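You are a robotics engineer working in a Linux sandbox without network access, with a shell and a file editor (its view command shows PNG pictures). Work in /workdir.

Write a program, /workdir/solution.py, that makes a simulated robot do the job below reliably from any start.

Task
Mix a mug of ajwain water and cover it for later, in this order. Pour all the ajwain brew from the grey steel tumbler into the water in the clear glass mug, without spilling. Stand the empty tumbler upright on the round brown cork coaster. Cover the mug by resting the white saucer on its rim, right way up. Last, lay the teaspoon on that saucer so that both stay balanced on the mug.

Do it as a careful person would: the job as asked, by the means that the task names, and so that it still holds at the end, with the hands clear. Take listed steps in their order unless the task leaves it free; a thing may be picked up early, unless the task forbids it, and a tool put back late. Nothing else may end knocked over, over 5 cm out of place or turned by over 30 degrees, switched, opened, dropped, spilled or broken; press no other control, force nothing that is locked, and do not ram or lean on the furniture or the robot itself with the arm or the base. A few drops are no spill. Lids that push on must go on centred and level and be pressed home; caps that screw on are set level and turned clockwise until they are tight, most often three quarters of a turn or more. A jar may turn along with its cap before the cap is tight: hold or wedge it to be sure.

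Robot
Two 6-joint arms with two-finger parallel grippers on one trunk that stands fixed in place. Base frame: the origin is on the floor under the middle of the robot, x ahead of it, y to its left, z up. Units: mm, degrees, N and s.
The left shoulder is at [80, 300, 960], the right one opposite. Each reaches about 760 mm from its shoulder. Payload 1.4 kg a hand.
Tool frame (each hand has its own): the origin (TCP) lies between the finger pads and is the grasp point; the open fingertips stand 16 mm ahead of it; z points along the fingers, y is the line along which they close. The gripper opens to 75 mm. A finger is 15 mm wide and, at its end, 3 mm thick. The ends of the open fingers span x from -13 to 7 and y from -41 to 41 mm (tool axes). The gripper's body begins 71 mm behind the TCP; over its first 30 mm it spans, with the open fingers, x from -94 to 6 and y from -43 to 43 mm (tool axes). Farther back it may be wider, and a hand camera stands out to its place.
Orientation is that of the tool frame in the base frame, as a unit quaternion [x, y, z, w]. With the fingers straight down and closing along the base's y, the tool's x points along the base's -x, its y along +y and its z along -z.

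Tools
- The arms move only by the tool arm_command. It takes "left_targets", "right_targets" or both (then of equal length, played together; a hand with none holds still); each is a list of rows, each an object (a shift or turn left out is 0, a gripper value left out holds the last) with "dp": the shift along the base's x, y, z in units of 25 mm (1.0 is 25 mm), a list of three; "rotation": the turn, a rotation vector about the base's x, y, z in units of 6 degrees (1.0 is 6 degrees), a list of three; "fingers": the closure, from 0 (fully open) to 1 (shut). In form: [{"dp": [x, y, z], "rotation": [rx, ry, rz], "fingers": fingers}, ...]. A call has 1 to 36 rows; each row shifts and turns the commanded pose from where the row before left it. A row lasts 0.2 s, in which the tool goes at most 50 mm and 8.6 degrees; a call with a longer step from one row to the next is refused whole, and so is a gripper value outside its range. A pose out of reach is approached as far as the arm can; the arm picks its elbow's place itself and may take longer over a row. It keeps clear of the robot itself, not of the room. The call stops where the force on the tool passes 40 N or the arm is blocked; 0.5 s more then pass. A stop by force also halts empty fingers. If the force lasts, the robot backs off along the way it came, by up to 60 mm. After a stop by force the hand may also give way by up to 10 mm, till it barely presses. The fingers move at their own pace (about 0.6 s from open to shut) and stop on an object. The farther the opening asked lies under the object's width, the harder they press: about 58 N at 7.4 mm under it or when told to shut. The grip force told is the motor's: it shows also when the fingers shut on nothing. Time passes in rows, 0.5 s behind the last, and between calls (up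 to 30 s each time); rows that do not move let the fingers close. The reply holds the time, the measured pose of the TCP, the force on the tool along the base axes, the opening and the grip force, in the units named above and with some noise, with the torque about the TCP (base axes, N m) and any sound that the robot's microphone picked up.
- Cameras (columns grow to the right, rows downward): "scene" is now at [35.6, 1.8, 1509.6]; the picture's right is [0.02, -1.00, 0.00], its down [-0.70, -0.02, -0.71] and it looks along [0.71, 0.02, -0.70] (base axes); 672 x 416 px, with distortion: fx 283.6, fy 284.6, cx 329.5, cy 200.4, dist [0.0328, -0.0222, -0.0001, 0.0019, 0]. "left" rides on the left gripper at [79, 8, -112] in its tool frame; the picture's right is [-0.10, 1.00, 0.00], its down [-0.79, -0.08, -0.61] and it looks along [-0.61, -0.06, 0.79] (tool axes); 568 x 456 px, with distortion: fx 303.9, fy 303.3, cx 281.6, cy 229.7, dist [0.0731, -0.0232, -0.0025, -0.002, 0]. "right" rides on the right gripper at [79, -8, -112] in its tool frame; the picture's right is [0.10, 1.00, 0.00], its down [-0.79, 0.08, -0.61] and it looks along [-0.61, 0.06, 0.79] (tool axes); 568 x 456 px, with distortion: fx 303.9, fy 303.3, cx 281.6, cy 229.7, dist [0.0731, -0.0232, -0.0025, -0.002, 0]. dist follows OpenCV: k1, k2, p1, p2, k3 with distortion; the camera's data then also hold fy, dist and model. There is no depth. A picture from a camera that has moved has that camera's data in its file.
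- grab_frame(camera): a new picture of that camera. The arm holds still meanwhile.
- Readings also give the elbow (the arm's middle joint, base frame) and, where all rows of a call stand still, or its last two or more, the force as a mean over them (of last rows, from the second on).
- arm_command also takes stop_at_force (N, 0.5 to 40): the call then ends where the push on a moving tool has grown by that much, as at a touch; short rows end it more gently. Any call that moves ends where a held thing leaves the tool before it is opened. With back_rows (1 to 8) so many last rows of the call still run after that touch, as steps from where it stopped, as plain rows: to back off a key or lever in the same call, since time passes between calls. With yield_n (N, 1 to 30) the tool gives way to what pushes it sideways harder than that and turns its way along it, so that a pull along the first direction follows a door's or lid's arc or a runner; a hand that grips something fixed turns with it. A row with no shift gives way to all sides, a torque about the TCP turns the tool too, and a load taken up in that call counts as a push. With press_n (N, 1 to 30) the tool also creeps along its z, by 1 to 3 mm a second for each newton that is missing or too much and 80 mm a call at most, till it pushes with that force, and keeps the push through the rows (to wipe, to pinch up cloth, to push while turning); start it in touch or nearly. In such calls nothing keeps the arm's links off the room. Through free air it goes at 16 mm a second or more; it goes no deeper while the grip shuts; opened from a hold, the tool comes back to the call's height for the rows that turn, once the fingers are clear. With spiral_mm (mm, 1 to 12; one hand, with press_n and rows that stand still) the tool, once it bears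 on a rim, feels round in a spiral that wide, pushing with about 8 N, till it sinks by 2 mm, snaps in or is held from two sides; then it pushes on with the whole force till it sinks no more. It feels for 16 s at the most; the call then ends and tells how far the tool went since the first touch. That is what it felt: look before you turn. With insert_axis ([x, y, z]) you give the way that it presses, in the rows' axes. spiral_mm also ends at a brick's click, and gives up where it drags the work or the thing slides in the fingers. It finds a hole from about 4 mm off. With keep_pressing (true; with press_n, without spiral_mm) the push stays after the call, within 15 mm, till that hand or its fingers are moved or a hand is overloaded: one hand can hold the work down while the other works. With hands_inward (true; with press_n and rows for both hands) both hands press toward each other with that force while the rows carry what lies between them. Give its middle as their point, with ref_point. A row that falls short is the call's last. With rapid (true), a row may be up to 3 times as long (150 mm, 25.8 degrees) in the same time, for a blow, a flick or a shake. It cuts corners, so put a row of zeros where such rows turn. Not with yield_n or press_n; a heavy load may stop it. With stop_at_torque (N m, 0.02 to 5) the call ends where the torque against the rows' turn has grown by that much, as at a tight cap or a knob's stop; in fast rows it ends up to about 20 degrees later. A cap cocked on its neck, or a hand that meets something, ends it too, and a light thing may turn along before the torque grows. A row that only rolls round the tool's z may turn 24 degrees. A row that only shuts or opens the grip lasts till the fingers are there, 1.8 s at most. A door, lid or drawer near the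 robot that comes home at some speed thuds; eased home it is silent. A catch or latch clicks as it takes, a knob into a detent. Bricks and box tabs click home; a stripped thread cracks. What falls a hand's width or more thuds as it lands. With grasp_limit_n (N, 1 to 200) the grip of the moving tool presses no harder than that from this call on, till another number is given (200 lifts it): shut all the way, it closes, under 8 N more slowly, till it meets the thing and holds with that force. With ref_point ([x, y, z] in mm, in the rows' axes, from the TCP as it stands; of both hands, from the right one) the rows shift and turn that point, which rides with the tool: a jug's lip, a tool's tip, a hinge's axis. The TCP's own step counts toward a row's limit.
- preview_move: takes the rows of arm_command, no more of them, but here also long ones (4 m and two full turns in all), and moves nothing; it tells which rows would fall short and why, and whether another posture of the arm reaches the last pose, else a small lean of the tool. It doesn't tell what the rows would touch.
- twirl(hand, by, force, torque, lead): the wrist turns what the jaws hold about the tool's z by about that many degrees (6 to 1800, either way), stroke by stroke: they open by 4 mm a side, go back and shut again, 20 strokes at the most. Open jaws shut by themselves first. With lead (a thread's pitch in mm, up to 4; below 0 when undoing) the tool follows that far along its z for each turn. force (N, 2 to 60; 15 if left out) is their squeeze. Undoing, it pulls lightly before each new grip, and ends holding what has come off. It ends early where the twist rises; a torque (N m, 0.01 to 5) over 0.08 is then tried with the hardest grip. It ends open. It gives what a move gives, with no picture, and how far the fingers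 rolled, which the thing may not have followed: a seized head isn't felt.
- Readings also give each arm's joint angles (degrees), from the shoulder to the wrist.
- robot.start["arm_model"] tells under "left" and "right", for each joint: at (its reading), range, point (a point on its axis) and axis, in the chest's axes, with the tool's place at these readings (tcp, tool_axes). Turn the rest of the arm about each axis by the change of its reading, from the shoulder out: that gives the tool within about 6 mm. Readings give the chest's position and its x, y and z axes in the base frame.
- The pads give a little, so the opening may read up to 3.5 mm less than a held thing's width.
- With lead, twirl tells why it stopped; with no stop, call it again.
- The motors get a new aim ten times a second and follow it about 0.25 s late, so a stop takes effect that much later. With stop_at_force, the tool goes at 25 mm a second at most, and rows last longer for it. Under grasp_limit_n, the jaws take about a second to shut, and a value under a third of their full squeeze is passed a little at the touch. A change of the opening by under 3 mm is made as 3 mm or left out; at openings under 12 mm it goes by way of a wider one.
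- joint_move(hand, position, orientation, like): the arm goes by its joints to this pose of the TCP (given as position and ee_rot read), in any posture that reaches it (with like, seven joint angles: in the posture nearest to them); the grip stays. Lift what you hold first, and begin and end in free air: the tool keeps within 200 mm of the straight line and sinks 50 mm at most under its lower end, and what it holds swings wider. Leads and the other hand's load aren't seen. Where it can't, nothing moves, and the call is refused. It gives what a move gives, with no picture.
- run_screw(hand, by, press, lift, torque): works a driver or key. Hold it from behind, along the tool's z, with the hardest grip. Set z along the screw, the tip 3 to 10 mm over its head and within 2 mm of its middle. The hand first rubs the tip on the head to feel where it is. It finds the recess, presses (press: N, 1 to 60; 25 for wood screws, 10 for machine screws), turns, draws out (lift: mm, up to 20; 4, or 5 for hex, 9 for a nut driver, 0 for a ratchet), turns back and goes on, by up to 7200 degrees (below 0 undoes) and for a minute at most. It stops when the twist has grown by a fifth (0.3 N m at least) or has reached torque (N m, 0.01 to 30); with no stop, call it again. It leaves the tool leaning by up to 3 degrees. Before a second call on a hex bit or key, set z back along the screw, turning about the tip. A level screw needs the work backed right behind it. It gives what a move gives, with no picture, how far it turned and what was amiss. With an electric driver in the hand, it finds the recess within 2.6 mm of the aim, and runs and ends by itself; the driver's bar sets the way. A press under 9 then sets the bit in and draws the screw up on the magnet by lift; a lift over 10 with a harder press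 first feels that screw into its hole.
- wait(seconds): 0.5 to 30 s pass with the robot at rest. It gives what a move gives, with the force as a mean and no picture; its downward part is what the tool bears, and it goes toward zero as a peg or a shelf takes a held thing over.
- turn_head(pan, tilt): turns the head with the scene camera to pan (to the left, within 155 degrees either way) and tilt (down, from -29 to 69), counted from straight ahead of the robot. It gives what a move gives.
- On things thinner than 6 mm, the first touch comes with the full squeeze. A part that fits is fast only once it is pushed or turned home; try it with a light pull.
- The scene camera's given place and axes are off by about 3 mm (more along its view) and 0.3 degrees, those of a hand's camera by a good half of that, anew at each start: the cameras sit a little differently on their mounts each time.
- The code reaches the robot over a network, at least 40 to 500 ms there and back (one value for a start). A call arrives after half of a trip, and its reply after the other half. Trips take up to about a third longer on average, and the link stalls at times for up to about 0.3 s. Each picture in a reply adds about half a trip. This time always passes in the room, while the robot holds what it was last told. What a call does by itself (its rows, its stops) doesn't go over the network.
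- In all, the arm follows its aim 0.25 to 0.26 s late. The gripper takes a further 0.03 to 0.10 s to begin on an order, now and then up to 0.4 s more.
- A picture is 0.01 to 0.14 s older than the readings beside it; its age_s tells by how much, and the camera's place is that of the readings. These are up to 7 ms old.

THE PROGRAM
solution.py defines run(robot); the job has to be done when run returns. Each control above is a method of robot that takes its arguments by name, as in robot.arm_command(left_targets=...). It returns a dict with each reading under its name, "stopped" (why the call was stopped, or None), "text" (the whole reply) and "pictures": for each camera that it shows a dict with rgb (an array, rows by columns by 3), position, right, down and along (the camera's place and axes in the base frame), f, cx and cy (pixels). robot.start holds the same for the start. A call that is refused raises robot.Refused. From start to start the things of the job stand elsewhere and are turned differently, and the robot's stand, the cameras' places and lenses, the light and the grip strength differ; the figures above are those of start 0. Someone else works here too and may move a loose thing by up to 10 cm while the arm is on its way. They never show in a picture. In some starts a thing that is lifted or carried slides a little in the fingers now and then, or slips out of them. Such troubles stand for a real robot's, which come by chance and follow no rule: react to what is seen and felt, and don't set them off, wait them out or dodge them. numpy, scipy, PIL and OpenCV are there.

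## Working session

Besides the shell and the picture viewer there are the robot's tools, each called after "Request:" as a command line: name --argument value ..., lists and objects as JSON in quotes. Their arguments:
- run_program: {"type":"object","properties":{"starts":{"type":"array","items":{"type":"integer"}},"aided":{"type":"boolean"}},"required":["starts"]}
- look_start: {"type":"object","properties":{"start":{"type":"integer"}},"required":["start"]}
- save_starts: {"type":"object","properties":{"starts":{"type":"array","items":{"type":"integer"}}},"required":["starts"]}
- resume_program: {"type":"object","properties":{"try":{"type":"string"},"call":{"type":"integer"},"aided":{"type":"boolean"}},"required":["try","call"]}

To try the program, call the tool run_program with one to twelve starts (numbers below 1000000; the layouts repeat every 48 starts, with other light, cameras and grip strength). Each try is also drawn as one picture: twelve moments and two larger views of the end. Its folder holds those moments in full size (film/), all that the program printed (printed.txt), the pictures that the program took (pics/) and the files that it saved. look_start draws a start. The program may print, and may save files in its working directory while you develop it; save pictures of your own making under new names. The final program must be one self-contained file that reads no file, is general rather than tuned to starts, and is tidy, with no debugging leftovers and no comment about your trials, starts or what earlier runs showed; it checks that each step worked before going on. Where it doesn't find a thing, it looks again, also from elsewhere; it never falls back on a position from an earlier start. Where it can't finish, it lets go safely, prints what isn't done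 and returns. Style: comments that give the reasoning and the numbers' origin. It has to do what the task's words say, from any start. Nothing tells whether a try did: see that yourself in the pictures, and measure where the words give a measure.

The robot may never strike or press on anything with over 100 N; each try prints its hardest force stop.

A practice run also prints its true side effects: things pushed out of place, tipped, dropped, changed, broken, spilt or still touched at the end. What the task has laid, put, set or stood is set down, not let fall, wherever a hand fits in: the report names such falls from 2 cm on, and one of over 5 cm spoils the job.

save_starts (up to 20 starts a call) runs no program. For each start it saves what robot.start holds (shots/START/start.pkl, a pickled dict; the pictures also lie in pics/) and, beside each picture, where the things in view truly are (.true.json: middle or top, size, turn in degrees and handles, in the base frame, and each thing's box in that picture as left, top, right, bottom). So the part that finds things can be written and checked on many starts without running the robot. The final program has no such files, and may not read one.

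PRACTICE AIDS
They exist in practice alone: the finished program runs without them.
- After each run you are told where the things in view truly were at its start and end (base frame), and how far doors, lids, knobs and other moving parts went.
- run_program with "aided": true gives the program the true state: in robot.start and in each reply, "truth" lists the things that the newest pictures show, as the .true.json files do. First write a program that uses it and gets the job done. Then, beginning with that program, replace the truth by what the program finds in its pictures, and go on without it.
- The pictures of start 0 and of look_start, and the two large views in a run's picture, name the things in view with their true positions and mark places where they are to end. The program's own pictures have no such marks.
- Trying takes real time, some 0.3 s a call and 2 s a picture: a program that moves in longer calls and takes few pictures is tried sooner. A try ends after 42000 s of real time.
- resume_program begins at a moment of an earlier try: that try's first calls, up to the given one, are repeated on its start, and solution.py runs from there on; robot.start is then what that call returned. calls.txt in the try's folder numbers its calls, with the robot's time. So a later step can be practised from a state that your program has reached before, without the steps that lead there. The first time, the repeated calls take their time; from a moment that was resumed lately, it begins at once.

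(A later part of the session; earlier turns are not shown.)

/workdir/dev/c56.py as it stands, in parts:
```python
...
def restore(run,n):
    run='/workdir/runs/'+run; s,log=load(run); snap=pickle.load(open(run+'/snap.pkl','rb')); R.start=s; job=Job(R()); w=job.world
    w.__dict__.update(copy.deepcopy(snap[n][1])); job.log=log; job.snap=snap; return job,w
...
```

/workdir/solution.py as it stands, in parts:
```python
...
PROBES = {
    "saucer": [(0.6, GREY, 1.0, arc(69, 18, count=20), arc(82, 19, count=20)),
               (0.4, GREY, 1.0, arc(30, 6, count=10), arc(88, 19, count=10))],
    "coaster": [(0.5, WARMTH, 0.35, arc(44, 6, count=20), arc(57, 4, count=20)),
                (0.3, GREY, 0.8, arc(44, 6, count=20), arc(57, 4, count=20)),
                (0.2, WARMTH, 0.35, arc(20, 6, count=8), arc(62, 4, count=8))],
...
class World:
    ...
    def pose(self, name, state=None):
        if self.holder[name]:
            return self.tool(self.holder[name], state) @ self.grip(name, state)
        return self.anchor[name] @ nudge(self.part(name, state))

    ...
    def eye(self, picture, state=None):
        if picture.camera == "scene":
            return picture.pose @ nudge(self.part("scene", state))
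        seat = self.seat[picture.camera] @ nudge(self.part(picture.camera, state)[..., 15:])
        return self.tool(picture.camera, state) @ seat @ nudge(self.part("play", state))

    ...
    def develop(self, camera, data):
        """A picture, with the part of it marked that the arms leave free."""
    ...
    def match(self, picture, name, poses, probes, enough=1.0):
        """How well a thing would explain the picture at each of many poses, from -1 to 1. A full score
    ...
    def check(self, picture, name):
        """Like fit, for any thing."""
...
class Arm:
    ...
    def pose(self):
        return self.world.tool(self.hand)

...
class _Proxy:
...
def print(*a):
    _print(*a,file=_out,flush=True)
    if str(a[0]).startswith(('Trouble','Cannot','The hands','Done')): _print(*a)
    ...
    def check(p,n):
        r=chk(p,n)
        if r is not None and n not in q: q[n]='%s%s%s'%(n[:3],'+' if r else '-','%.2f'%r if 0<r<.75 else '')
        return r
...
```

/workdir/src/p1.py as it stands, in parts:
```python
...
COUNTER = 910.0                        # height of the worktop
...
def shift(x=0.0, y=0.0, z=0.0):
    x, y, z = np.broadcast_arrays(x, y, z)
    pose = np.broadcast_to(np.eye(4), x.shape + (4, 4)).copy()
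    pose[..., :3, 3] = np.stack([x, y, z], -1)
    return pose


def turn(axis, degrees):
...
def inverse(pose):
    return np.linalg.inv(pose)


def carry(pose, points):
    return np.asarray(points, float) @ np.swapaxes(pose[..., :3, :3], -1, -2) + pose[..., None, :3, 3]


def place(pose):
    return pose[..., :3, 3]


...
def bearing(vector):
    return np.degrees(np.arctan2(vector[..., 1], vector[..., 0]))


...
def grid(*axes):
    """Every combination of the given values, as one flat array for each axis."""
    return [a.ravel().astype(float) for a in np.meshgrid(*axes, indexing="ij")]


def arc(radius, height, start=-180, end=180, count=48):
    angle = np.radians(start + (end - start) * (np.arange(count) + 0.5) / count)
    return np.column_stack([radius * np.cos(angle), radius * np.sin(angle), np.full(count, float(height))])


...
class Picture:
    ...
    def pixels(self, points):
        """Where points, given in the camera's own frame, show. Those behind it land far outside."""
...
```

```bash
cd /workdir; cat src/p2.py
```

```text
# ---------------------------------------------------------------- what things look like

# Each thing's frame stands on its foot; the teaspoon's x runs from handle to bowl. For keeping clear
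# and for what hides what, a thing is a few upright drums: (place along x, radius, bottom, top).
DRUMS = {
    "saucer": [(0, 75, 13, 20), (0, 50, 0, 13)],
    "coaster": [(0, 50, 0, 6)],
    "tumbler": [(0, 38, 40, 93), (0, 30, 0, 40)],
    "mug": [(0, 39, 0, 90)],
    "teaspoon": [(x, 12, 0, 14) for x in range(-66, 20, 17)] + [(42, 17, 0, 15), (58, 17, 0, 15)],
}
HEIGHT = {name: drums[0][3] for name, drums in DRUMS.items()}
DISH = [30, 75, 76], [5, 19, -50]                     # radii and heights of the saucer's upper side
SEATS = {"coaster": (45, 6), "mug": (35, 89), "saucer": (75, 10)}     # radius and level of what each can bear
GREY, WARMTH, EDGINESS = range(3)                     # the channels of a Picture


def hull(name):
    """Points that enclose a thing."""
    return np.vstack([arc(radius, z, count=16) + [x, 0, 0] for x, radius, bottom, top in DRUMS[name]
                      for z in np.linspace(bottom, top, 2 + top // 40)])


def walls(radius, low, high, count, x=0.0):
    return np.array([[x, side * radius, z] for side in (1, -1) for z in np.linspace(low, high, count)])


def spoon_bowl(half_length, half_width):
    return arc(1, 8, count=12) * [half_length, half_width, 1] + [50, 0, 0]


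def spoon_handle(beside):
    """Both edges of the handle, which narrows and arches up toward the bowl, or lines beside them."""
    x = np.linspace(-68, 18, 12)
    y, z = np.interp(x, [-68, 5], [4.4, 2]) + beside, np.interp(x, [-68, -45, 5], [3, 5, 13])
    return np.vstack([np.column_stack([x, side * y, z]) for side in (1, -1)])


# What tells each thing from the dark worktop: (weight, channel, full contrast, points, points, ...).
# The first points must outshine the others, one by one. For round things x points away from the eye.
PROBES = {
    "saucer": [(0.6, GREY, 1.0, arc(69, 18, count=20), arc(82, 19, count=20)),
               (0.4, GREY, 1.0, arc(30, 6, count=10), arc(88, 19, count=10))],
    "coaster": [(0.5, WARMTH, 0.35, arc(44, 6, count=20), arc(57, 4, count=20)),
                (0.3, GREY, 0.8, arc(44, 6, count=20), arc(57, 4, count=20)),
                (0.2, WARMTH, 0.35, arc(20, 6, count=8), arc(62, 4, count=8))],
    # The steel wall mirrors the worktop, but the flared lip shines: broad beyond, as a thin line in front.
    "tumbler": [(0.3, GREY, 0.7, arc(35.5, 91, -90, 90, 12), arc(25, 91, -90, 90, 12)),
                (0.2, GREY, 0.5, arc(35.5, 91, -90, 90, 12), arc(46, 91, -90, 90, 12)),
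                (0.5, GREY, 0.5, *[arc(radius, 93, 90, 270, 12) for radius in (36, 27, 45)])],
    # Glass and water are a shade lighter than the worktop, most of all at the thick foot.
    "mug": [(0.4, GREY, 0.5, arc(34, 4, 100, 260, 12), arc(45, 0, 100, 260, 12)),
            (0.3, GREY, 0.4, walls(35, 12, 75, 5), walls(45, 12, 75, 5)),
            (0.2, GREY, 0.4, arc(18, 25, count=10), arc(70, 25, count=10)),
            (0.1, GREY, 0.15, arc(37, 90, -80, 80, 10), arc(47, 90, -80, 80, 10))],
    # The bowl always mirrors something bright; the handle may be light or dark, but has edges.
    "teaspoon": [(0.4, GREY, 0.7, spoon_bowl(11, 7), spoon_bowl(34, 24), spoon_bowl(-34, -24)),
                 (0.15, EDGINESS, 0.08, spoon_bowl(20, 13), spoon_bowl(36, 28), spoon_bowl(-36, -28)),
                 (0.45, EDGINESS, 0.05, spoon_handle(0), spoon_handle(11), spoon_handle(11) * [1, -1, 1])],
    "handle": [(1.0, EDGINESS, 0.05, spoon_handle(0), spoon_handle(11), spoon_handle(11) * [1, -1, 1])],
    "bright spot": [(1.0, GREY, 0.8, arc(7, 8, count=12), arc(30, 5, count=12), arc(-30, 5, count=12))],
}
# The least score of a thing in plain view. Other things in a kitchen stay below it or fail the outline.
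LEAST_SCORE = {"saucer": 0.7, "coaster": 0.5, "tumbler": 0.45, "mug": 0.62, "teaspoon": 0.62}


def looks(name, eye):
    """How a thing's edges show from a place in its frame: from low down, they do not stand against the worktop."""
    low = name != "saucer" and eye[2] - HEIGHT[name] < 0.25 * length(eye[:2])
    return name + " side" * int(low)


def outline(kind, eye):
    """The edges of a round thing that show from a place in its frame: points, outward, along."""
    def ring(radius, height, start=-180, end=180, count=72):
        return (arc(radius, height, start, end, count), arc(1, 0, start, end, count),
                arc(1, 0, start + 90, end + 90, count))

    def sides(low_radius, high_radius):
        """Where the sight lines graze the wall."""
        radius = np.tile(np.linspace(low_radius, high_radius, 16), 2)
        grazed = np.arcsin(radius / max(length(eye[:2]), 45))
        points = walls(1, 6, 82, 16)
        points[:, 0], points[:, 1] = -radius * np.sin(grazed), points[:, 1] * radius * np.cos(grazed)
        return points, walls(1, 0, 0, 16), walls(0, 1, 1, 16)

    def rim(radius, height, near):
        """The near or the far part of a ring."""
        return ring(radius, height, 100, 260, 20) if near else ring(radius, height, -80, 80, 20)

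    if kind == "saucer":
        edges = [ring(74.9, 18.8)]
    elif kind == "coaster":
        edges = [ring(49.7, 5.7, -90, 90, 36), ring(49.7, 1.0, 90, 270, 36)]
    elif kind == "coaster side":
        edges = [ring(49.7, 5.7)]
    elif kind == "tumbler":
        edges = [ring(38.0, 93.0)]
    elif kind == "tumbler side":
        edges = [rim(26.5, 0.2, eye[2] > 0), rim(37.5, 93.3, eye[2] < 93), sides(28.2, 33.1)]
    else:
        edges = [ring(38.0, 1.5, 105, 255, 30), rim(38.8, 89.5, eye[2] < 90), sides(38.5, 38.5)]
    return [carry(turn("z", bearing(-eye)), np.vstack(part)) for part in zip(*edges)]


def blocks(opening, side):
    """The hand as six-sided blocks in the tool frame, each given by its corners."""
    def block(*faces):
        return [[x, y, z] for xs, ys, z in faces for x in xs for y in ys]

    parts = [block(((-94, 6), (-50, 50), -62), ((-94, 6), (-50, 50), -101)),                     # body
             block(((-80, -8), (-36, 36), -101), ((-80, -8), (-36, 36), -200)),                  # wrist
             block(*[((0, x), (8 * side - 13, 8 * side + 13), z) for x, z in ((92, -106), (108, -134))])]   # camera
    for sign in (1, -1):                             # a finger is a wedge that flares at its root
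        tip, waist, root = [((x, 7), sign * (opening / 2 + np.array([0, thick])), z)
                            for x, thick, z in ((-6, 3, 16), (-50, 19, -48), (-94, 25, -70))]
        parts += [block(tip, waist), block(waist, root)]
    return np.array(parts, float)


# ---------------------------------------------------------------- where everything is

class World:
    """One Kalman filter over all that is unknown: the errors of both arms and of the scene camera,
    and the pose of each thing. Every picture refines them together, by the outlines that it shows."""

    ARM_MEAN = [0] * 6 + [0.04, 0.15, 0.15, 0.8] + [0, 0, 0, 0, -0.5] + [0] * 6
    # Joint zeros, sag rates, mount shift and tilt (see Chain), then the hand camera's seat.
    ARM_SPREAD = [1, 1.2, 1.8, 3, 2, 3, 0.02, 0.07, 0.15, 0.25, 14, 7, 7, 0.6, 0.6] + [1.7] * 3 + [0.18] * 3
    SCENE_SPREAD = [3, 3, 5, 0.3, 0.3, 0.3]
    PLAY = [0.5] * 3 + [0.12] * 3                    # what the arm model leaves unexplained in one picture

    def __init__(self, start):
        names = ["scene", "play", *DRUMS]
        self.slots = {"left": np.arange(21), "right": np.arange(21, 42), "blur": np.array([42])}
        self.slots.update({name: 43 + 6 * k + np.arange(6) for k, name in enumerate(names)})
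        size = 43 + 6 * len(names)
        self.state, self.cov = np.zeros(size), np.zeros((size, size))
        self.reset("scene", self.SCENE_SPREAD)
        self.chain, self.posture, self.joints, self.opening, self.load, self.seat = {}, {}, {}, {}, {}, {}
        for hand in SIDES:
            self.reset(hand, self.ARM_SPREAD, self.ARM_MEAN)
            self.chain[hand] = Chain(start["arm_model"][hand], np.array(start["chest position"]))
            self.seat[hand] = inverse(read_pose(start, hand)) @ Picture(hand, start["pictures"][hand]).pose
            self.load[hand] = 0.0
        self.last_opening = OPEN                     # when a held thing was last looked at
        self.edge = 300.0                            # the x at which the worktop begins; at first the least
        self.anchor, self.holder = {}, {}            # a known thing's pose, in the room or in its holder
        self.read(start)

    def read(self, reply):
        for hand in SIDES:
            if hand + "_position" in reply:
                self.posture[hand] = self.chain[hand].solve(read_pose(reply, hand))[0]
                self.joints[hand], self.opening[hand] = reply[hand + "_joint angles"], reply[hand + "_grip_width"]

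    def reset(self, key, spread, mean=0.0):
        slots = self.slots[key]
        self.state[slots] = mean
        self.cov[slots] = self.cov[:, slots] = 0
        self.cov[slots, slots] = np.square(spread)

    def put(self, name, pose, spread, holder=None):
        """Takes a thing to be at this pose in the room; from now on it rides with its holder. The
        spread is along and about the holder's axes, or else its own."""
        self.anchor[name] = inverse(self.tool(holder)) @ pose if holder else pose
        self.holder[name] = holder
        if holder:
            self.last_opening = self.opening[holder]
        self.reset(name, spread)

    def part(self, key, state=None):
        return (self.state if state is None else state)[..., self.slots[key]]

    def tool(self, hand, state=None):
        return self.chain[hand].true_pose(self.posture[hand], self.part(hand, state), self.load[hand])

    def grip(self, name, state=None):
        """A held thing's pose in the tool frame."""
        return nudge(self.part(name, state)) @ self.anchor[name]

    def pose(self, name, state=None):
        if self.holder[name]:
            return self.tool(self.holder[name], state) @ self.grip(name, state)
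        return self.anchor[name] @ nudge(self.part(name, state))

    def offset(self, name, base):
        """How far one thing stands beside another, along x and y."""
        return (place(self.pose(name)) - place(self.pose(base)))[:2]

    def release(self, name):
        """Takes a thing that has left the hand to rest on whatever is right under it."""
        pose = self.pose(name)
        levels = [place(self.pose(base))[2] + height for base, (radius, height) in SEATS.items()
                  if base != name and length(self.offset(name, base)) < radius]
        self.load[self.holder[name]] = 0.0
        self.stand(name, shift(*place(pose)[:2], max([COUNTER, *levels])) @ turn("z", bearing(pose[:3, 0])))

    def stand(self, name, pose):
        """Takes a thing to rest at about this pose. Unless it leans or is up on the mug, it is quite level."""
        if name != "teaspoon":                       # a round thing always counts as facing ahead
            pose = pose @ turn("z", -bearing(pose[:3, 0]))
        level = place(pose)[2] < COUNTER + 20 and lean(pose) < 5
        self.put(name, pose, [5, 5, 0.3, 0.1, 0.1, 0] if level else [5, 5, 1, 3, 3, 0])

    def eye(self, picture, state=None):
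        if picture.camera == "scene":
            return picture.pose @ nudge(self.part("scene", state))
        seat = self.seat[picture.camera] @ nudge(self.part(picture.camera, state)[..., 15:])
        return self.tool(picture.camera, state) @ seat @ nudge(self.part("play", state))

    def body(self, hand, posture, opening):
        """Corners of the blocks of a hand and its arm, for one posture or a stack of them."""
        chain, error = self.chain[hand], self.part(hand)
        frames = chain.frames(posture + chain.bend(posture, error, self.load[hand]))
        links = [[[x, y, z] for x in (0, span) for y in (-33, 33) for z in (-33, 33)] for span in chain.links[1:]]
        parts = [(frames[6], block) for block in blocks(opening, SIDES[hand])] + list(zip(frames[1:4], links))
        return np.stack([carry(chain.footing(error) @ frame, block) for frame, block in parts], -3)

    def gap(self, name, points, drums=None):
        """How far points are from a thing."""
        local = carry(inverse(self.pose(name)), points)
        gaps = []
        for x, radius, bottom, top in drums or DRUMS[name]:
            out = np.hypot(local[..., 0] - x, local[..., 1]) - radius
            up = np.maximum(local[..., 2] - top, bottom - local[..., 2])
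            gaps.append(np.hypot(np.maximum(out, 0), np.maximum(up, 0)) + np.minimum(np.maximum(out, up), 0))
        return np.min(gaps, 0)

    # ------------------------------------------------------------ pictures

    def develop(self, camera, data):
        """A picture, with the part of it marked that the arms leave free."""
        picture = Picture(camera, data)
        self.reset("play", self.PLAY)
        picture.free = np.ones(picture.rgb.shape[:2], np.uint8)
        to_camera = inverse(self.eye(picture))
        for hand in SIDES:
            for corners in carry(to_camera, self.body(hand, self.posture[hand], self.opening[hand])):
                if corners[:, 2].min() > 5:
                    cv2.fillConvexPoly(picture.free, cv2.convexHull(picture.pixels(corners).astype(np.int32)), 0)
        doubt = 13 if camera == "scene" else 3       # a hand's own fingers show just where they are expected
        picture.free = cv2.erode(picture.free, np.ones((doubt, doubt))).astype(np.float32)
        return picture

    def visible(self, picture, name, points):
        """Which points in the room show in the picture, unhidden by arms and other things."""
        eye = self.eye(picture)
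        pixels = picture.pixels(carry(inverse(eye), points))
        shows = picture.inside(pixels, 6) & (sample(picture.free, pixels) > 0.5)
        sight = place(eye) - points
        reach = np.minimum(np.arange(8, 300, 8)[:, None], length(sight)) / length(sight)
        for other in self.anchor:
            if other not in (name, "teaspoon"):      # that is too thin to hide anything
                shows &= self.gap(other, points + reach[..., None] * sight).min(0) > 0
        return shows

    def project(self, picture, name, kind, state):
        """A thing's outline in the picture: pixels, outward normals, and how the pixels move with the state."""
        states = state + 0.01 * np.vstack([np.zeros(len(state)), np.eye(len(state))])
        seen = inverse(self.eye(picture, states)) @ self.pose(name, states)
        points, outward, along = outline(kind, place(inverse(seen[0])))
        pixels = picture.pixels(carry(seen, points))
        out, tangent = (picture.pixels(carry(seen[0], points + 0.1 * way)) - pixels[0] for way in (outward, along))
        normals = tangent[:, ::-1] * [1, -1] / (length(tangent)[:, None] + 1e-9)
        normals *= np.sign((normals * out).sum(1))[:, None]
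        pixels += self.part("blur", states)[..., None] * normals
        return points, pixels[0], normals, (pixels[1:] - pixels[0]) / 0.01

    def fit(self, picture, name):
        """Fits a thing's outline to the picture, and keeps what that tells if it fits well. Gives the share
        of the outline that fits; 0 if the thing is not where it should be, None if too little of it shows."""
        least = 0.3 if self.holder[name] else 0.4
        self.reset("blur", 0.35)                     # glare widens a bright thing by a part of a pixel
        kind = looks(name, place(inverse(self.pose(name)) @ self.eye(picture)))
        points, pixels, normals, slopes = self.project(picture, name, kind, self.state)
        shows = self.visible(picture, name, carry(self.pose(name), points))
        if shows.mean() < least:
            return None

        # First the outline is tried all over the three ways in which it is most in doubt.
        rows = (slopes * normals).sum(-1).T[shows]
        variances, modes = (part[..., -3:] for part in np.linalg.eigh(rows @ self.cov @ rows.T))
        ways = (self.cov @ rows.T @ modes / np.sqrt(variances)).T
        swings = np.sqrt(2 * variances / len(rows))  # pixels that the outline moves for one spread
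        width = np.clip(0.3 * length(swings), 1.5, 5)
        counts = np.minimum(np.round(4.5 * swings / width), 14)
        trials = np.column_stack(grid(*[np.arange(-count, count + 1) * 3.5 / (count + 0.3) for count in counts]))
        spots = pixels[shows] + np.tensordot(trials @ ways, slopes[:, shows], 1)
        steps = picture.contrast(kind, spots - width * normals[shows], spots + width * normals[shows])
        state = self.state + trials[np.argmax(np.clip(steps, -0.3, 1).mean(1) - 0.004 * length(trials) ** 2)] @ ways

        # Then each point is drawn to the strongest edge across it, within a shrinking range.
        for reach in np.maximum(2.5 * width * 0.65 ** np.arange(6), 2.0):
            points, pixels, normals, slopes = self.project(picture, name, kind, state)
            shows = self.visible(picture, name, carry(self.eye(picture) @ inverse(self.eye(picture, state))
                                                      @ self.pose(name, state), points))
            offsets = np.arange(-reach, reach + 0.1, 0.25)
            spots = pixels[:, None] + normals[:, None] * offsets[:, None]
            steps = picture.contrast(kind, spots - normals[:, None], spots + normals[:, None])
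            steps *= sample(picture.free, spots)     # the edge of a finger is not the thing's
            best = steps.argmax(1)
            miss = offsets[best]
            found = shows & (steps.max(1) > 0.2) & (best > 0) & (best < len(offsets) - 1)
            weights = found / (1 + (2 * miss / reach) ** 4)
            rows = (slopes * normals).sum(-1).T
            pull = self.cov @ rows.T * weights
            damping = np.eye(len(state)) + pull @ rows
            miss_before = miss + rows @ (state - self.state)
            state = self.state + np.linalg.solve(damping, pull @ miss_before)
        if shows.mean() < least:
            return None
        moved = rows @ (state - self.state)
        surprise = (weights * moved) @ (miss_before - moved)     # the correction in spreads, squared
        share = (found & (np.abs(miss) < 1.3)).sum() / shows.sum()
        if share < 0.65 or surprise > 40:
            return 0
        self.state, self.cov = state, np.linalg.solve(damping, self.cov)
        return share

    def fit_in_hand(self, picture, name, spread):
        """Follows a held thing. If its outline fits poorly where it was, tries the ways in which it may
        have slid and swivelled between the pads. Tells what check does."""
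        hand, last, slots = self.holder[name], self.grip(name), self.slots[name]
        # The tumbler tapers, so it cannot move much while the opening stays the same.
        steady = name == "tumbler" and abs(self.opening[hand] - self.last_opening) < 0.3
        self.last_opening = self.opening[hand]
        self.cov[slots, slots] += np.square(spread) * (0.03 if steady else 1)
        if name == "tumbler" and not steady:         # the fingers' edges squeeze its lip forward
            self.state[slots[4]] += 4
        before = copy.deepcopy(self)
        share = self.check(picture, name)
        if share is None or share > (0 if steady else 0.75):
            return share
        to_beat = 0.85 if steady else share + 0.1
        x, z, swivel = grid([0, 10, -10, 20], [0, 10, -10], [0, 12, -12, 24, 36])
        for seat in shift(x, 0, z + 12) @ turn("y", swivel) @ shift(0, 0, -12) @ last:     # about the fingertips
            trial = copy.deepcopy(before)
            trial.put(name, self.tool(hand) @ seat, spread, hand)
            if (fits := trial.fit(picture, name) or 0) > to_beat:
                self.state, self.cov, self.anchor = trial.state, trial.cov, trial.anchor
                share, to_beat = fits, fits + 0.02
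        return share

    def match(self, picture, name, poses, probes, enough=1.0):
        """How well a thing would explain the picture at each of many poses, from -1 to 1. A full score
        needs this share of the probes to be in view."""
        seen = (inverse(self.eye(picture)) @ poses).astype(np.float32)
        usable = picture.free.copy()
        for other in set(self.anchor) - {name, "teaspoon"}:      # what shows another thing says nothing of this
            if place(self.pose(other))[2] + HEIGHT[other] > place(poses)[0, 2] + 10:   # unless this lies over it
                corners = carry(inverse(self.eye(picture)) @ self.pose(other), hull(other))
                if corners[:, 2].min() > 5:
                    cv2.fillConvexPoly(usable, cv2.convexHull(picture.pixels(corners).astype(np.int32)), 0)
        image = np.dstack([picture.channels, usable])
        score = share = 0
        for weight, channel, full, inner, *outers in probes:
            pixels = picture.pixels(np.stack([carry(seen, points) for points in (inner, *outers)]))
            values = sample(image, pixels)
            usable = (values[..., 3] * picture.inside(pixels)).min(0)
            contrast = (values[0, ..., channel] - values[1:, ..., channel]) / full
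            score += weight * (np.clip(contrast.min(0), -1, 1) * usable).mean(-1)
            share += weight * usable.mean(-1)
        return score / np.maximum(share, enough)

    def spoon_near(self, picture, pose):
        """The best pose of the teaspoon near a given one, and its score."""
        for size in (1.0, 0.3):
            x, y, yaw = grid(*[np.linspace(-10, 10, 9) * size] * 3)
            poses = pose @ shift(x, y) @ turn("z", yaw)
            scores = self.match(picture, "teaspoon", poses, PROBES["teaspoon"], enough=0.65)
            good = np.maximum(scores - scores.max() + 0.04, 0)       # the peak is flat: take its middle
            pose = pose @ shift(*np.average([x, y], 1, good)) @ turn("z", np.average(yaw, 0, good))
        return pose, scores.max()

    def check(self, picture, name):
        """Like fit, for any thing."""
        if name != "teaspoon":
            return self.fit(picture, name)
        points = carry(self.pose(name), np.vstack([spoon_handle(4), spoon_bowl(28, 20)]))
        sight = place(self.eye(picture)) - place(self.pose(name))
        if (points[:, 2].mean() > COUNTER + 20 or self.holder[name] or sight[2] < 0.42 * length(sight)
                or self.visible(picture, name, points).mean() < 0.8):
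            return None                              # it only stands out on the worktop, and seen from above
        # The bowl alone scores well, so the handle has to prove itself against every other way round it.
        x, y, yaw = grid([0, -4, 4], [0, -4, 4], np.arange(0, 360, 3))
        poses = self.spoon_near(picture, self.pose(name))[0] @ shift(50 + x, y) @ turn("z", yaw) @ shift(-50)
        handles = self.match(picture, name, poses, PROBES["handle"], enough=0.6)
        # From afar the handle's end glints like a bowl, so the whole is also tried end for end.
        pose, score = max((self.spoon_near(picture, poses[handles.argmax()] @ turn("z", way)) for way in (0, 180)),
                          key=lambda trial: trial[1])
        if min(score, handles.max()) < 0.58:
            return 0
        self.stand(name, pose)
        return score

    def find(self, picture, name, anywhere=False):
        """Searches for a thing about where it last was, or on all the worktop within reach."""
        x, y = grid(np.arange(328, 900, 4), np.arange(-600, 600, 4))     # from the worktop's front edge on
        near = np.hypot(x - 60, np.abs(y) - 300) < (680 if name == "teaspoon" else 830)
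        if name in self.anchor:                      # others move it by 10 cm; the teaspoon's bowl is 5 cm off
            last = place(self.pose(name))
            about = length(np.column_stack([x, y]) - last[:2]) < 170
            if (name != "teaspoon" and last[2] > COUNTER + 3
                    and self.find_among(picture, name, shift(x[about], y[about], last[2]))):
                return True
            if name == "tumbler" and "coaster" in self.anchor and length(self.offset(name, "coaster")) < 76:
                out, around = grid(np.arange(48, 76, 4), np.arange(0.0, 360, 4))     # half on it, it leans out
                ring = turn("z", around) @ shift(out, 0, 4) @ turn("y", 9.0) @ turn("z", -around)
                if self.find_among(picture, name, shift(*place(self.pose("coaster"))) @ ring):
                    return True
            near = near if anywhere else about
        return self.find_among(picture, name, shift(x[near], y[near], COUNTER))

    def find_among(self, picture, name, spots):
        """Scores a thing at these places, and takes the best one at which its outline fits as well."""
        poses = spots @ turn("z", bearing(place(spots) - place(self.eye(picture))))
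        if name == "teaspoon":                       # try it every way round about the likeliest bowls
            bowls = np.argsort(-self.match(picture, name, poses, PROBES["bright spot"]))[:300]
            poses = (poses[bowls, None] @ turn("z", np.arange(0.0, 360, 4)) @ shift(-50)).reshape(-1, 4, 4)
        scores = self.match(picture, name, poses, PROBES[name])
        before = copy.deepcopy((self.state, self.cov, self.anchor, self.holder))
        while scores.max() > LEAST_SCORE[name]:
            best = poses[scores.argmax()]
            self.stand(name, best)
            if self.check(picture, name):
                return True
            scores[length(place(poses) - place(best)) < 40] = 0
        self.state, self.cov, self.anchor, self.holder = before
        return False

    def colours(self, picture, name, points):
        """The logarithms of red, green and blue at those points of a thing that are in view."""
        points = carry(self.pose(name), points)
        pixels = picture.pixels(carry(inverse(self.eye(picture)), points))
        return sample(picture.log, pixels)[self.visible(picture, name, points)]

    def water_colour(self, picture):
        """The hue of the water in the mug, as two colour differences; not numbers if it is hidden."""
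        colours = self.colours(picture, "mug", np.vstack([arc(22, z, count=12) for z in (25, 35, 45)]))
        return np.median(np.diff(colours), 0) if len(colours) > 8 else np.full(2, np.nan)

    def find_edge(self, picture):
        """Finds where the worktop begins. From the nearest thing toward the robot, its grey gives way to the
        hue of the cupboards. Its front face, 30 mm high, looks like 25 mm more of it."""
        nearest = min(place(self.pose(name))[0] for name in DRUMS)
        out = np.arange(nearest + 60, 200, -4)
        rows = place(shift(out[:, None], np.arange(-200, 201, 20), COUNTER))
        pixels = picture.pixels(carry(inverse(self.eye(picture)), rows.reshape(-1, 3))).reshape(len(out), -1, 2)
        hues = np.median(np.diff(sample(picture.log, pixels)), 1)
        self.edge = min(out[np.argmax(length(hues - hues[0]) > 0.15)] + 25, nearest - 20)

    def dark_share(self, picture):
        """The share of the saucer's dish that something darker than its white covers."""
        dish = np.vstack([arc(radius, np.interp(radius, *DISH), count=2 * radius) for radius in range(3, 64, 3)])
        grey = self.colours(picture, "saucer", dish).mean(1)
        return (grey < np.median(grey) - 0.12).sum() / len(dish) if len(grey) else 0.0
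```

```bash
cd /workdir; sed -n 85,150p runs/044_start264/dev.txt; cat dev/pic.py dev/c56.py
```

```text
 339 #122 line    l err [ 0.3  0.5  1.1 -0.1 -0.1  0.1] w 66.9 | est [522.4 210.4 987. ] 0 | 
     #123 grip  tum w66.9 [-3.  1.  2. -1.  0.  1.] d2 h50 p22 lean 1
fetch tumbler 168.39337158440773 0 False
fetch tumbler 168.39337158440773 240.0423731020264 False
     #125 grip  tum w66.9 [-1.  0.  1. -0.  1. -0.] d1 h50 p21 lean 6
     #126 scene sau+ mug+ tea+  find-coa?
     #127 left  coa+ tum+ d[-3.8  0.8  3.3 -0.8  1.8  1.1]
 356 #128 line    l err [ 1.4  0.5  1.7 -0.1 -0.3  0.2] w 66.9 | est [ 724.5  237.8 1000.6] 6 | 
SET tumbler [781.3 231.7 930.3] lean 6 pitch 14
 361 #129 line    l err [ 0.1 -2.3  4.9 -0.1 -0.1 -0.2] w 66.9 | est [776.2 229.7 998. ] 7 | 
 361 #129 settle  l err [ 0.1 -2.3  4.9 -0.1 -0.1 -0.2] w 66.9 | est [776.2 229.7 998. ] 7 | 
 367 #133 jaws75  l  w 75.0 | est [782.7 229.4 962.1] 0 | 
 370 #134 line    l err [ 0.1  0.2 -6.6  0.   0.4 -0. ] w 75.0 | est [782.7 229.4 962.1] 0 | 
 373 #135 line    l err [ 0.7  0.5  1.1 -0.1 -0.5  0.1] w 75.0 | est [782.7 229.4 962.1] 0 | 
     #138 scene sau+ coa+0.66 tum+ mug+ tea+
 397 #141 settle  l err [0.5 1.7 1.6 0.  0.1 0.4] w 30.0 | est [768.3 230.  962. ] 0 | 
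 406 #143 line    l err [ 0.2 -0.   0.1  0.3  0.5  0.1] w 30.0 | est [768.3 230.  962. ] 0 | 
 411 #144 line    l err [ 1.5  0.2  0.1 -0.2 -0.2 -0.2] w 30.0 | est [768.3 230.  962. ] 0 | 
     #147 scene sau+ coa+ tum- find-tum=[-108.   -36.7] mug+ tea+
fetch tumbler 237.8984090995362 237.8984090995362 False
PICK tumbler left 2
     #150 scene sau+ tum+ mug+ tea+
     #151 left  coa+0.74 tum- find-tum? mug+
     #153 scene sau+ mug+ tea+  find-tum?
     #154 left  coa- tum- find-tum? mug+0.74
     #157 right tum- find-tum?
     #162 scene sau+ coa- find-coa? tum+ mug+ tea+
fetch tumbler 237.37376956224708 237.37376956224708 False
PICK tumbler left 2
     #165 scene sau+ mug+ tea+  find-tum?
     #166 left  coa+0.74 tum- find-tum=[  79.9 -108. ] mug+
fetch tumbler inf 237.47253827081087 False
Trouble: neither arm can take the tumbler to its place.
 507 #168 line    l err [2.  1.1 0.3 0.  0.1 0. ] w 75.0 | est [765.2  84.2 956.4] 0 | 
     #170 scene sau+ coa+ tum- find-tum=[-72.  110.3] mug+ tea+
fetch tumbler 237.2574155073478 237.2574155073478 False
PICK tumbler left 2
     #173 scene sau+ mug+ tea+  find-tum?
     #174 left  coa+0.69 tum- find-tum? mug+
     #177 right tum- find-tum?
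     #181 scene sau+ mug+ tea+  find-tum?
     #182 left  coa+0.66 tum- find-tum? mug+0.68
     #185 right tum- find-tum?
     #190 scene sau+ coa- find-coa? tum+ mug+ tea+
fetch tumbler 236.66131689577537 236.66131689577537 False
PICK tumbler left 2
     #193 scene sau+ mug+ tea+  find-tum?
     #194 left  coa+ tum- find-tum? mug+
     #197 right tum- find-tum?
     #201 scene sau+ mug+ tea+  find-tum?
     #202 left  coa- tum- find-tum? mug+0.67
     #205 right tum- find-tum?
     #210 scene sau+ coa- find-coa? tum+ mug+ tea+
fetch tumbler 236.67947105413293 236.67947105413293 False
PICK tumbler left 2
     #213 scene sau+ mug+ tea+  find-tum?
     #214 left  coa+ tum- find-tum? mug+
     #217 right tum- find-tum?
     #221 scene sau+ mug+ tea+  find-tum?
     #222 left  coa- tum- find-tum? mug+0.65
     #225 right tum- find-tum?
     #230 scene sau+ coa- find-coa? tum+ mug+ tea+
fetch tumbler 236.52232785375898 236.52232785375898 False
PICK tumbler left 2
     #233 scene sau+ mug+ tea+  find-tum?
     #234 left  coa+0.72 tum- find-tum? mug+
"""pic.py run ncols scale idx...: pictures by their number in the dev log"""
import sys,glob,pickle,os,subprocess
run=sorted(glob.glob('/workdir/runs/'+sys.argv[1]+'*'))[0]; s,log=pickle.load(open(run+'/log.pkl','rb'))
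files=sorted((f for f in glob.glob(run+'/pics/*.png') if not os.path.basename(f).startswith('000')),key=lambda f:int(os.path.basename(f).split('_')[0]))
m={i+1:files.pop(0) for i,(k,kw,r) in enumerate(log) if k=='grab_frame' and files}
import cv2,numpy as np
n,sc=int(sys.argv[2]),float(sys.argv[3]); ims=[]
for a in sys.argv[4:]:
    im=cv2.imread(m[int(a)]); im=(255*(im/255)**.75).astype(np.uint8)
    if not m[int(a)].endswith('scene.png'): im=im[::-1,::-1].copy()
    im=cv2.resize(im,None,fx=sc,fy=sc,interpolation=cv2.INTER_CUBIC if sc>1 else cv2.INTER_AREA); cv2.putText(im,'#'+a,(5,18),0,.55,(0,255,255),1); ims.append(im)
h=max(i.shape[0] for i in ims);w=max(i.shape[1] for i in ims)
ims=[cv2.copyMakeBorder(i,0,h-i.shape[0],0,w-i.shape[1],0) for i in ims]
while len(ims)%n: ims.append(np.zeros_like(ims[0]))
cv2.imwrite('/workdir/dev/t.png',np.vstack([np.hstack(ims[i:i+n]) for i in range(0,len(ims),n)]))
from lib import *
class R:
    class Refused(Exception): pass
    def joint_move(self,**k): raise self.Refused()
def restore(run,n):
    run='/workdir/runs/'+run; s,log=load(run); snap=pickle.load(open(run+'/snap.pkl','rb')); R.start=s; job=Job(R()); w=job.world
    w.__dict__.update(copy.deepcopy(snap[n][1])); job.log=log; job.snap=snap; return job,w
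if __name__=='__main__':
    job,w=restore('042_start40',93); w.edge=383; arm=job.arms['left']; t=time.time()
    c,_,g=job.plan_held(arm,job.aside('tumbler')); print(c,g is not None and (place(g[-1]),lean(g[-1]),lean(job.tool_for(arm,g[-1]))-90),time.time()-t)
    job,w=restore('042_start24',146); w.edge=480
    for n in (146,148,150,152,154,157,163,165):
        w.__dict__.update(copy.deepcopy(job.snap[n][1])); cam=job.snap[n][0]; pic=w.develop(cam,job.log[n-1][2]['pictures'][cam])
        r=w.find(pic,'tumbler',True); P=w.pose('tumbler'); print(n,cam,r,place(P@shift(0,0,46.5)),lean(P),w.offset('tumbler','coaster'))
        if r:
            P=at(P)@turn('z',bearing(-w.offset('tumbler','coaster')))
            class Stop(Exception): pass
            def ps(ways,cost,t,f=Job.plan_stroke):
                a,i=f(job,ways,cost,t); print('   push',a.hand,i is not None and (place(inverse(P)@ways[i,1]@shift(0,0,16)),lean(ways[i,1])-90)); return a,None
            job.plan_stroke=ps; job.push_tumbler()
```

```bash
cd /workdir/dev; python pic.py 044_start264 2 1.2 138 147 151 166; grep -n -i "tumbler\|coaster\|mug" ../runs/044_start264/*.txt | grep -v dev.txt | head -20
```

```text
../runs/044_start264/printed.txt:1:Trouble: neither arm can take the tumbler to its place.
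../runs/044_start264/printed.txt:2:Trouble: could not get hold of the tumbler.
../runs/044_start264/printed.txt:3:Trouble: could not get hold of the tumbler.
../runs/044_start264/printed.txt:4:Trouble: could not get hold of the tumbler.
../runs/044_start264/printed.txt:5:Trouble: could not get hold of the tumbler.
../runs/044_start264/printed.txt:6:Trouble: could not get hold of the tumbler.
../runs/044_start264/printed.txt:7:Trouble: could not get hold of the tumbler.
../runs/044_start264/printed.txt:8:Cannot go on: 7 attempts have failed. Not done, or not checked at the end: stand the tumbler on the coaster; cover the mug with the saucer; lay the teaspoon on the saucer.
```

View /workdir/dev/t.png

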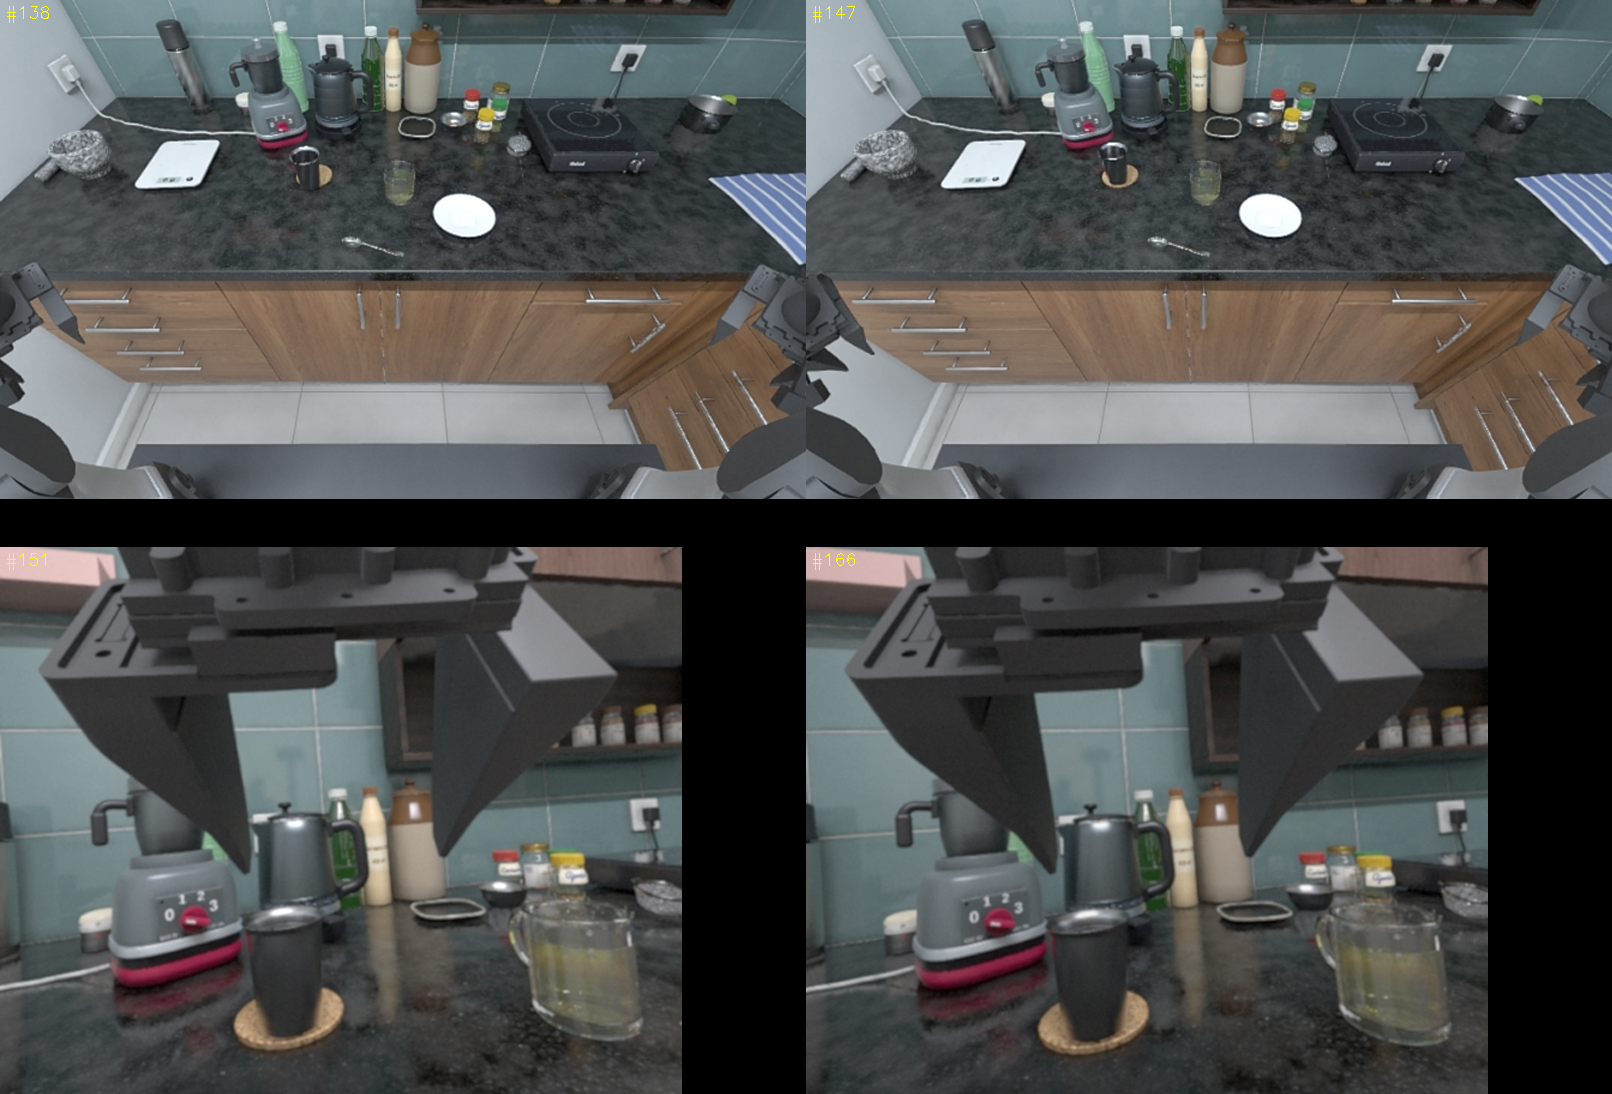

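```bash
cd /workdir; sed -n '/^class Picture/,/^class Chain/p' src/p1.py; cat dev/lib.py | head -40; cat > dev/c60.py <<'E'
from c56 import *
job,w=restore('044_start264',147)
print(place(w.pose('tumbler')),place(w.pose('coaster')))
import solution as S
for n in (147,):
    w.__dict__.update(copy.deepcopy(job.snap[n][1])); cam=job.snap[n][0]; pic=w.develop(cam,job.log[n-1][2]['pictures'][cam])
    print(w.check(pic,'coaster'),place(w.pose('coaster')))
    x,y=grid(np.arange(640,840,4),np.arange(150,300,4))
    for z in (COUNTER,COUNTER+6):
        sp=shift(x,y,z); poses=sp@turn('z',bearing(place(sp)-place(w.eye(pic))))
        s=w.match(pic,'tumbler',poses,PROBES['tumbler'])
        s0=s.copy()
        for k in range(3):
            i=s.argmax(); print(z,x[i],y[i],s[i]); s[np.hypot(x-x[i],y-y[i])<30]=-1
    im=cv2.resize((255*(pic.rgb/255)**.7).astype(np.uint8)[90:180,220:310,::-1],None,fx=9,fy=9,interpolation=cv2.INTER_CUBIC)
    for P,col in ((shift(794,231,COUNTER+6),(0,255,0)),(shift(685,192,COUNTER),(0,0,255))):
        px=pic.pixels(carry(inverse(w.eye(pic))@P,np.vstack([arc(38,93,count=30),arc(26.5,0,count=20)])))
        for u,v in px: cv2.circle(im,(int((u-220+.5)*9),int((v-90+.5)*9)),2,col,-1)
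    cv2.imwrite('t.png',im)
E
cd dev; python c60.py
```

```text
class Picture:
    """One frame with its lens. The pose is the one given with it, errors included."""

    def __init__(self, camera, data):
        self.camera = camera
        self.rgb = cv2.GaussianBlur(np.asarray(data["rgb"], np.float32), (0, 0), 0.7)
        self.pose = shift(*data["position"])
        axes = np.column_stack([data["right"], data["down"], data["along"]])
        self.pose[:3, :3] = Rotation.from_matrix(axes).as_matrix()
        self.focal = np.array([data["f"], data["fy"]], float)
        self.centre = np.array([data["cx"], data["cy"]], float)
        self.dist = np.array(data["dist"], float)
        self.size = np.array(self.rgb.shape[1::-1])
        self.log = log = np.log(self.rgb + 10)       # logarithms: the same contrast in any light
        edginess = cv2.GaussianBlur(np.hypot(*np.gradient(log, axis=(0, 1))).max(2), (0, 0), 0.8)
        self.channels = np.dstack([log.mean(2), log[..., 0] - log[..., 2], edginess])

    def contrast(self, kind, inner, outer):
        """The step across a thing's edge between pairs of pixels; a clear one is about 1 or more."""
        if kind.endswith("side"):                    # may be lighter or darker than what is behind it
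            return 1.5 * length(sample(self.log, inner) - sample(self.log, outer))
        if kind in ("saucer", "coaster"):            # white, and orange
            return (sample(self.rgb, inner) - sample(self.rgb, outer)) @ (
                [0.0033] * 3 if kind == "saucer" else [0.02, 0, -0.02])
        return (sample(self.log, inner) - sample(self.log, outer)).mean(-1) * (2 if kind == "tumbler" else 3)

    def pixels(self, points):
        """Where points, given in the camera's own frame, show. Those behind it land far outside."""
        depth = np.maximum(points[..., 2], 1.0)
        x, y = points[..., 0] / depth, points[..., 1] / depth
        k1, k2, p1, p2, k3 = self.dist
        r2 = np.minimum(x * x + y * y, 2.5)          # the lens polynomial only holds in the picture
        gain = 1 + r2 * (k1 + r2 * (k2 + r2 * k3))
        bent = [x * gain + 2 * p1 * x * y + p2 * (r2 + 2 * x * x), y * gain + 2 * p2 * x * y + p1 * (r2 + 2 * y * y)]
        return np.stack(bent, -1) * self.focal + self.centre

    def inside(self, pixels, border=3):
        return ((pixels > border) & (pixels < self.size - 1 - border)).all(-1)


def sample(image, pixels):
    """The image's values at any array of pixel places, interpolated."""
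    flat = pixels.reshape(-1, 2).astype(np.float32)
    rows = np.pad(flat, ((0, 1024 - len(flat) % 1024), (0, 0))).reshape(-1, 1024, 2)   # remap wants a 2-D map
    values = cv2.remap(image, rows, None, cv2.INTER_LINEAR, borderMode=cv2.BORDER_REPLICATE)
    return values.reshape((-1,) + image.shape[2:])[:len(flat)].reshape(pixels.shape[:-1] + image.shape[2:])


# ---------------------------------------------------------------- kinematics

class Chain:
import sys,pickle,time,json,glob,os
src=''.join(open(f'/workdir/src/p{i}.py').read() for i in (1,2,3,4) if os.path.exists(f'/workdir/src/p{i}.py'))
open('/tmp/sol.py','w').write(src)
exec(compile(src,'/tmp/sol.py','exec'))
np.set_printoptions(precision=2,suppress=True,linewidth=200)
TN={'saucer':'saucer','coaster':'coaster','tumbler':'steel tumbler','mug':'rim of the glass mug','teaspoon':'teaspoon'}
def truth(lst):
    T={t['name']:t for t in lst}; o={}
    for n,k in TN.items():
        if k in T:
            c=T[k].get('centre') or T[k]['top']; z=T[k]['foot_top_z'][0] if 'foot_top_z' in T[k] else c[2]-90
            o[n]=shift(c[0],c[1],z)@turn('z',T[k]['yaw'] if n=='teaspoon' else 0)
    return o
def shot(s):
    return pickle.load(open(f'/workdir/shots/{s}/start.pkl','rb')), truth(json.load(open(f'/workdir/shots/{s}/pics/000_scene.true.json'))['things'])
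def draw(w,pic,names=None,z=1):
    im=np.clip(255*(pic.rgb[...,::-1]/255)**.7,0,255).astype(np.uint8); im[pic.free<.5]//=2; im[...,0][pic.free<.5]+=30
    im=cv2.resize(im,None,fx=z,fy=z,interpolation=cv2.INTER_CUBIC)
    for n in names or w.anchor:
        if n=='teaspoon': pts=np.vstack([spoon_handle(0),spoon_bowl(24,16)]); px=pic.pixels(carry(inverse(w.eye(pic))@w.pose(n),pts))
        else: pts,px,_,_=w.project(pic,n,looks(n,place(inverse(w.pose(n))@w.eye(pic))),w.state)
        v=w.visible(pic,n,carry(w.pose(n),pts))
        for p,k in zip(px,v):
            if abs(p).max()<2000: cv2.circle(im,tuple(int(round((a+.5)*z-.5)) for a in p),1,(0,255,0) if k else (0,0,255),-1)
    return im
def mosaic(ims,n,out='/workdir/dev/t.png'):
    h=max(i.shape[0] for i in ims);w=max(i.shape[1] for i in ims)
    ims=[cv2.copyMakeBorder(i,0,h-i.shape[0],0,w-i.shape[1],0) for i in ims]
    while len(ims)%n: ims.append(np.zeros_like(ims[0]))
    cv2.imwrite(out,np.vstack([np.hstack(ims[i:i+n]) for i in range(0,len(ims),n)]))
def load(run):
    """start and calls of a run, with pictures put back"""
    if not os.path.isdir(run): run=sorted(glob.glob('/workdir/runs/'+run+'*'))[0]
    s,log=pickle.load(open(run+'/log.pkl','rb')); files=sorted(f for f in glob.glob(run+'/pics/*.png') if not os.path.basename(f).startswith('000'))
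    for k,kw,r in log:
        if k=='grab_frame':
            f=files.pop(0); assert f.endswith(kw['camera']+'.png'),f
            r['pictures'][kw['camera']]['rgb']=cv2.imread(f)[...,::-1]; r['file']=os.path.basename(f)[:-4]
    return s,log
def frames(run,names=('saucer','coaster','tumbler','mug')):Traceback (most recent call last):
  File "/workdir/dev/c60.py", line 2, in <module>
    job,w=restore('044_start264',147)
          ~~~~~~~^^^^^^^^^^^^^^^^^^^^
  File "/workdir/dev/c56.py", line 6, in restore
    run='/workdir/runs/'+run; s,log=load(run); snap=pickle.load(open(run+'/snap.pkl','rb')); R.start=s; job=Job(R()); w=job.world
                                    ~~~~^^^^^
  File "/workdir/dev/lib.py", line 37, in load
    f=files.pop(0); assert f.endswith(kw['camera']+'.png'),f
                           ~~~~~~~~~~^^^^^^^^^^^^^^^^^^^^^
AssertionError: /workdir/runs/044_start264/pics/1007_scene.png
```

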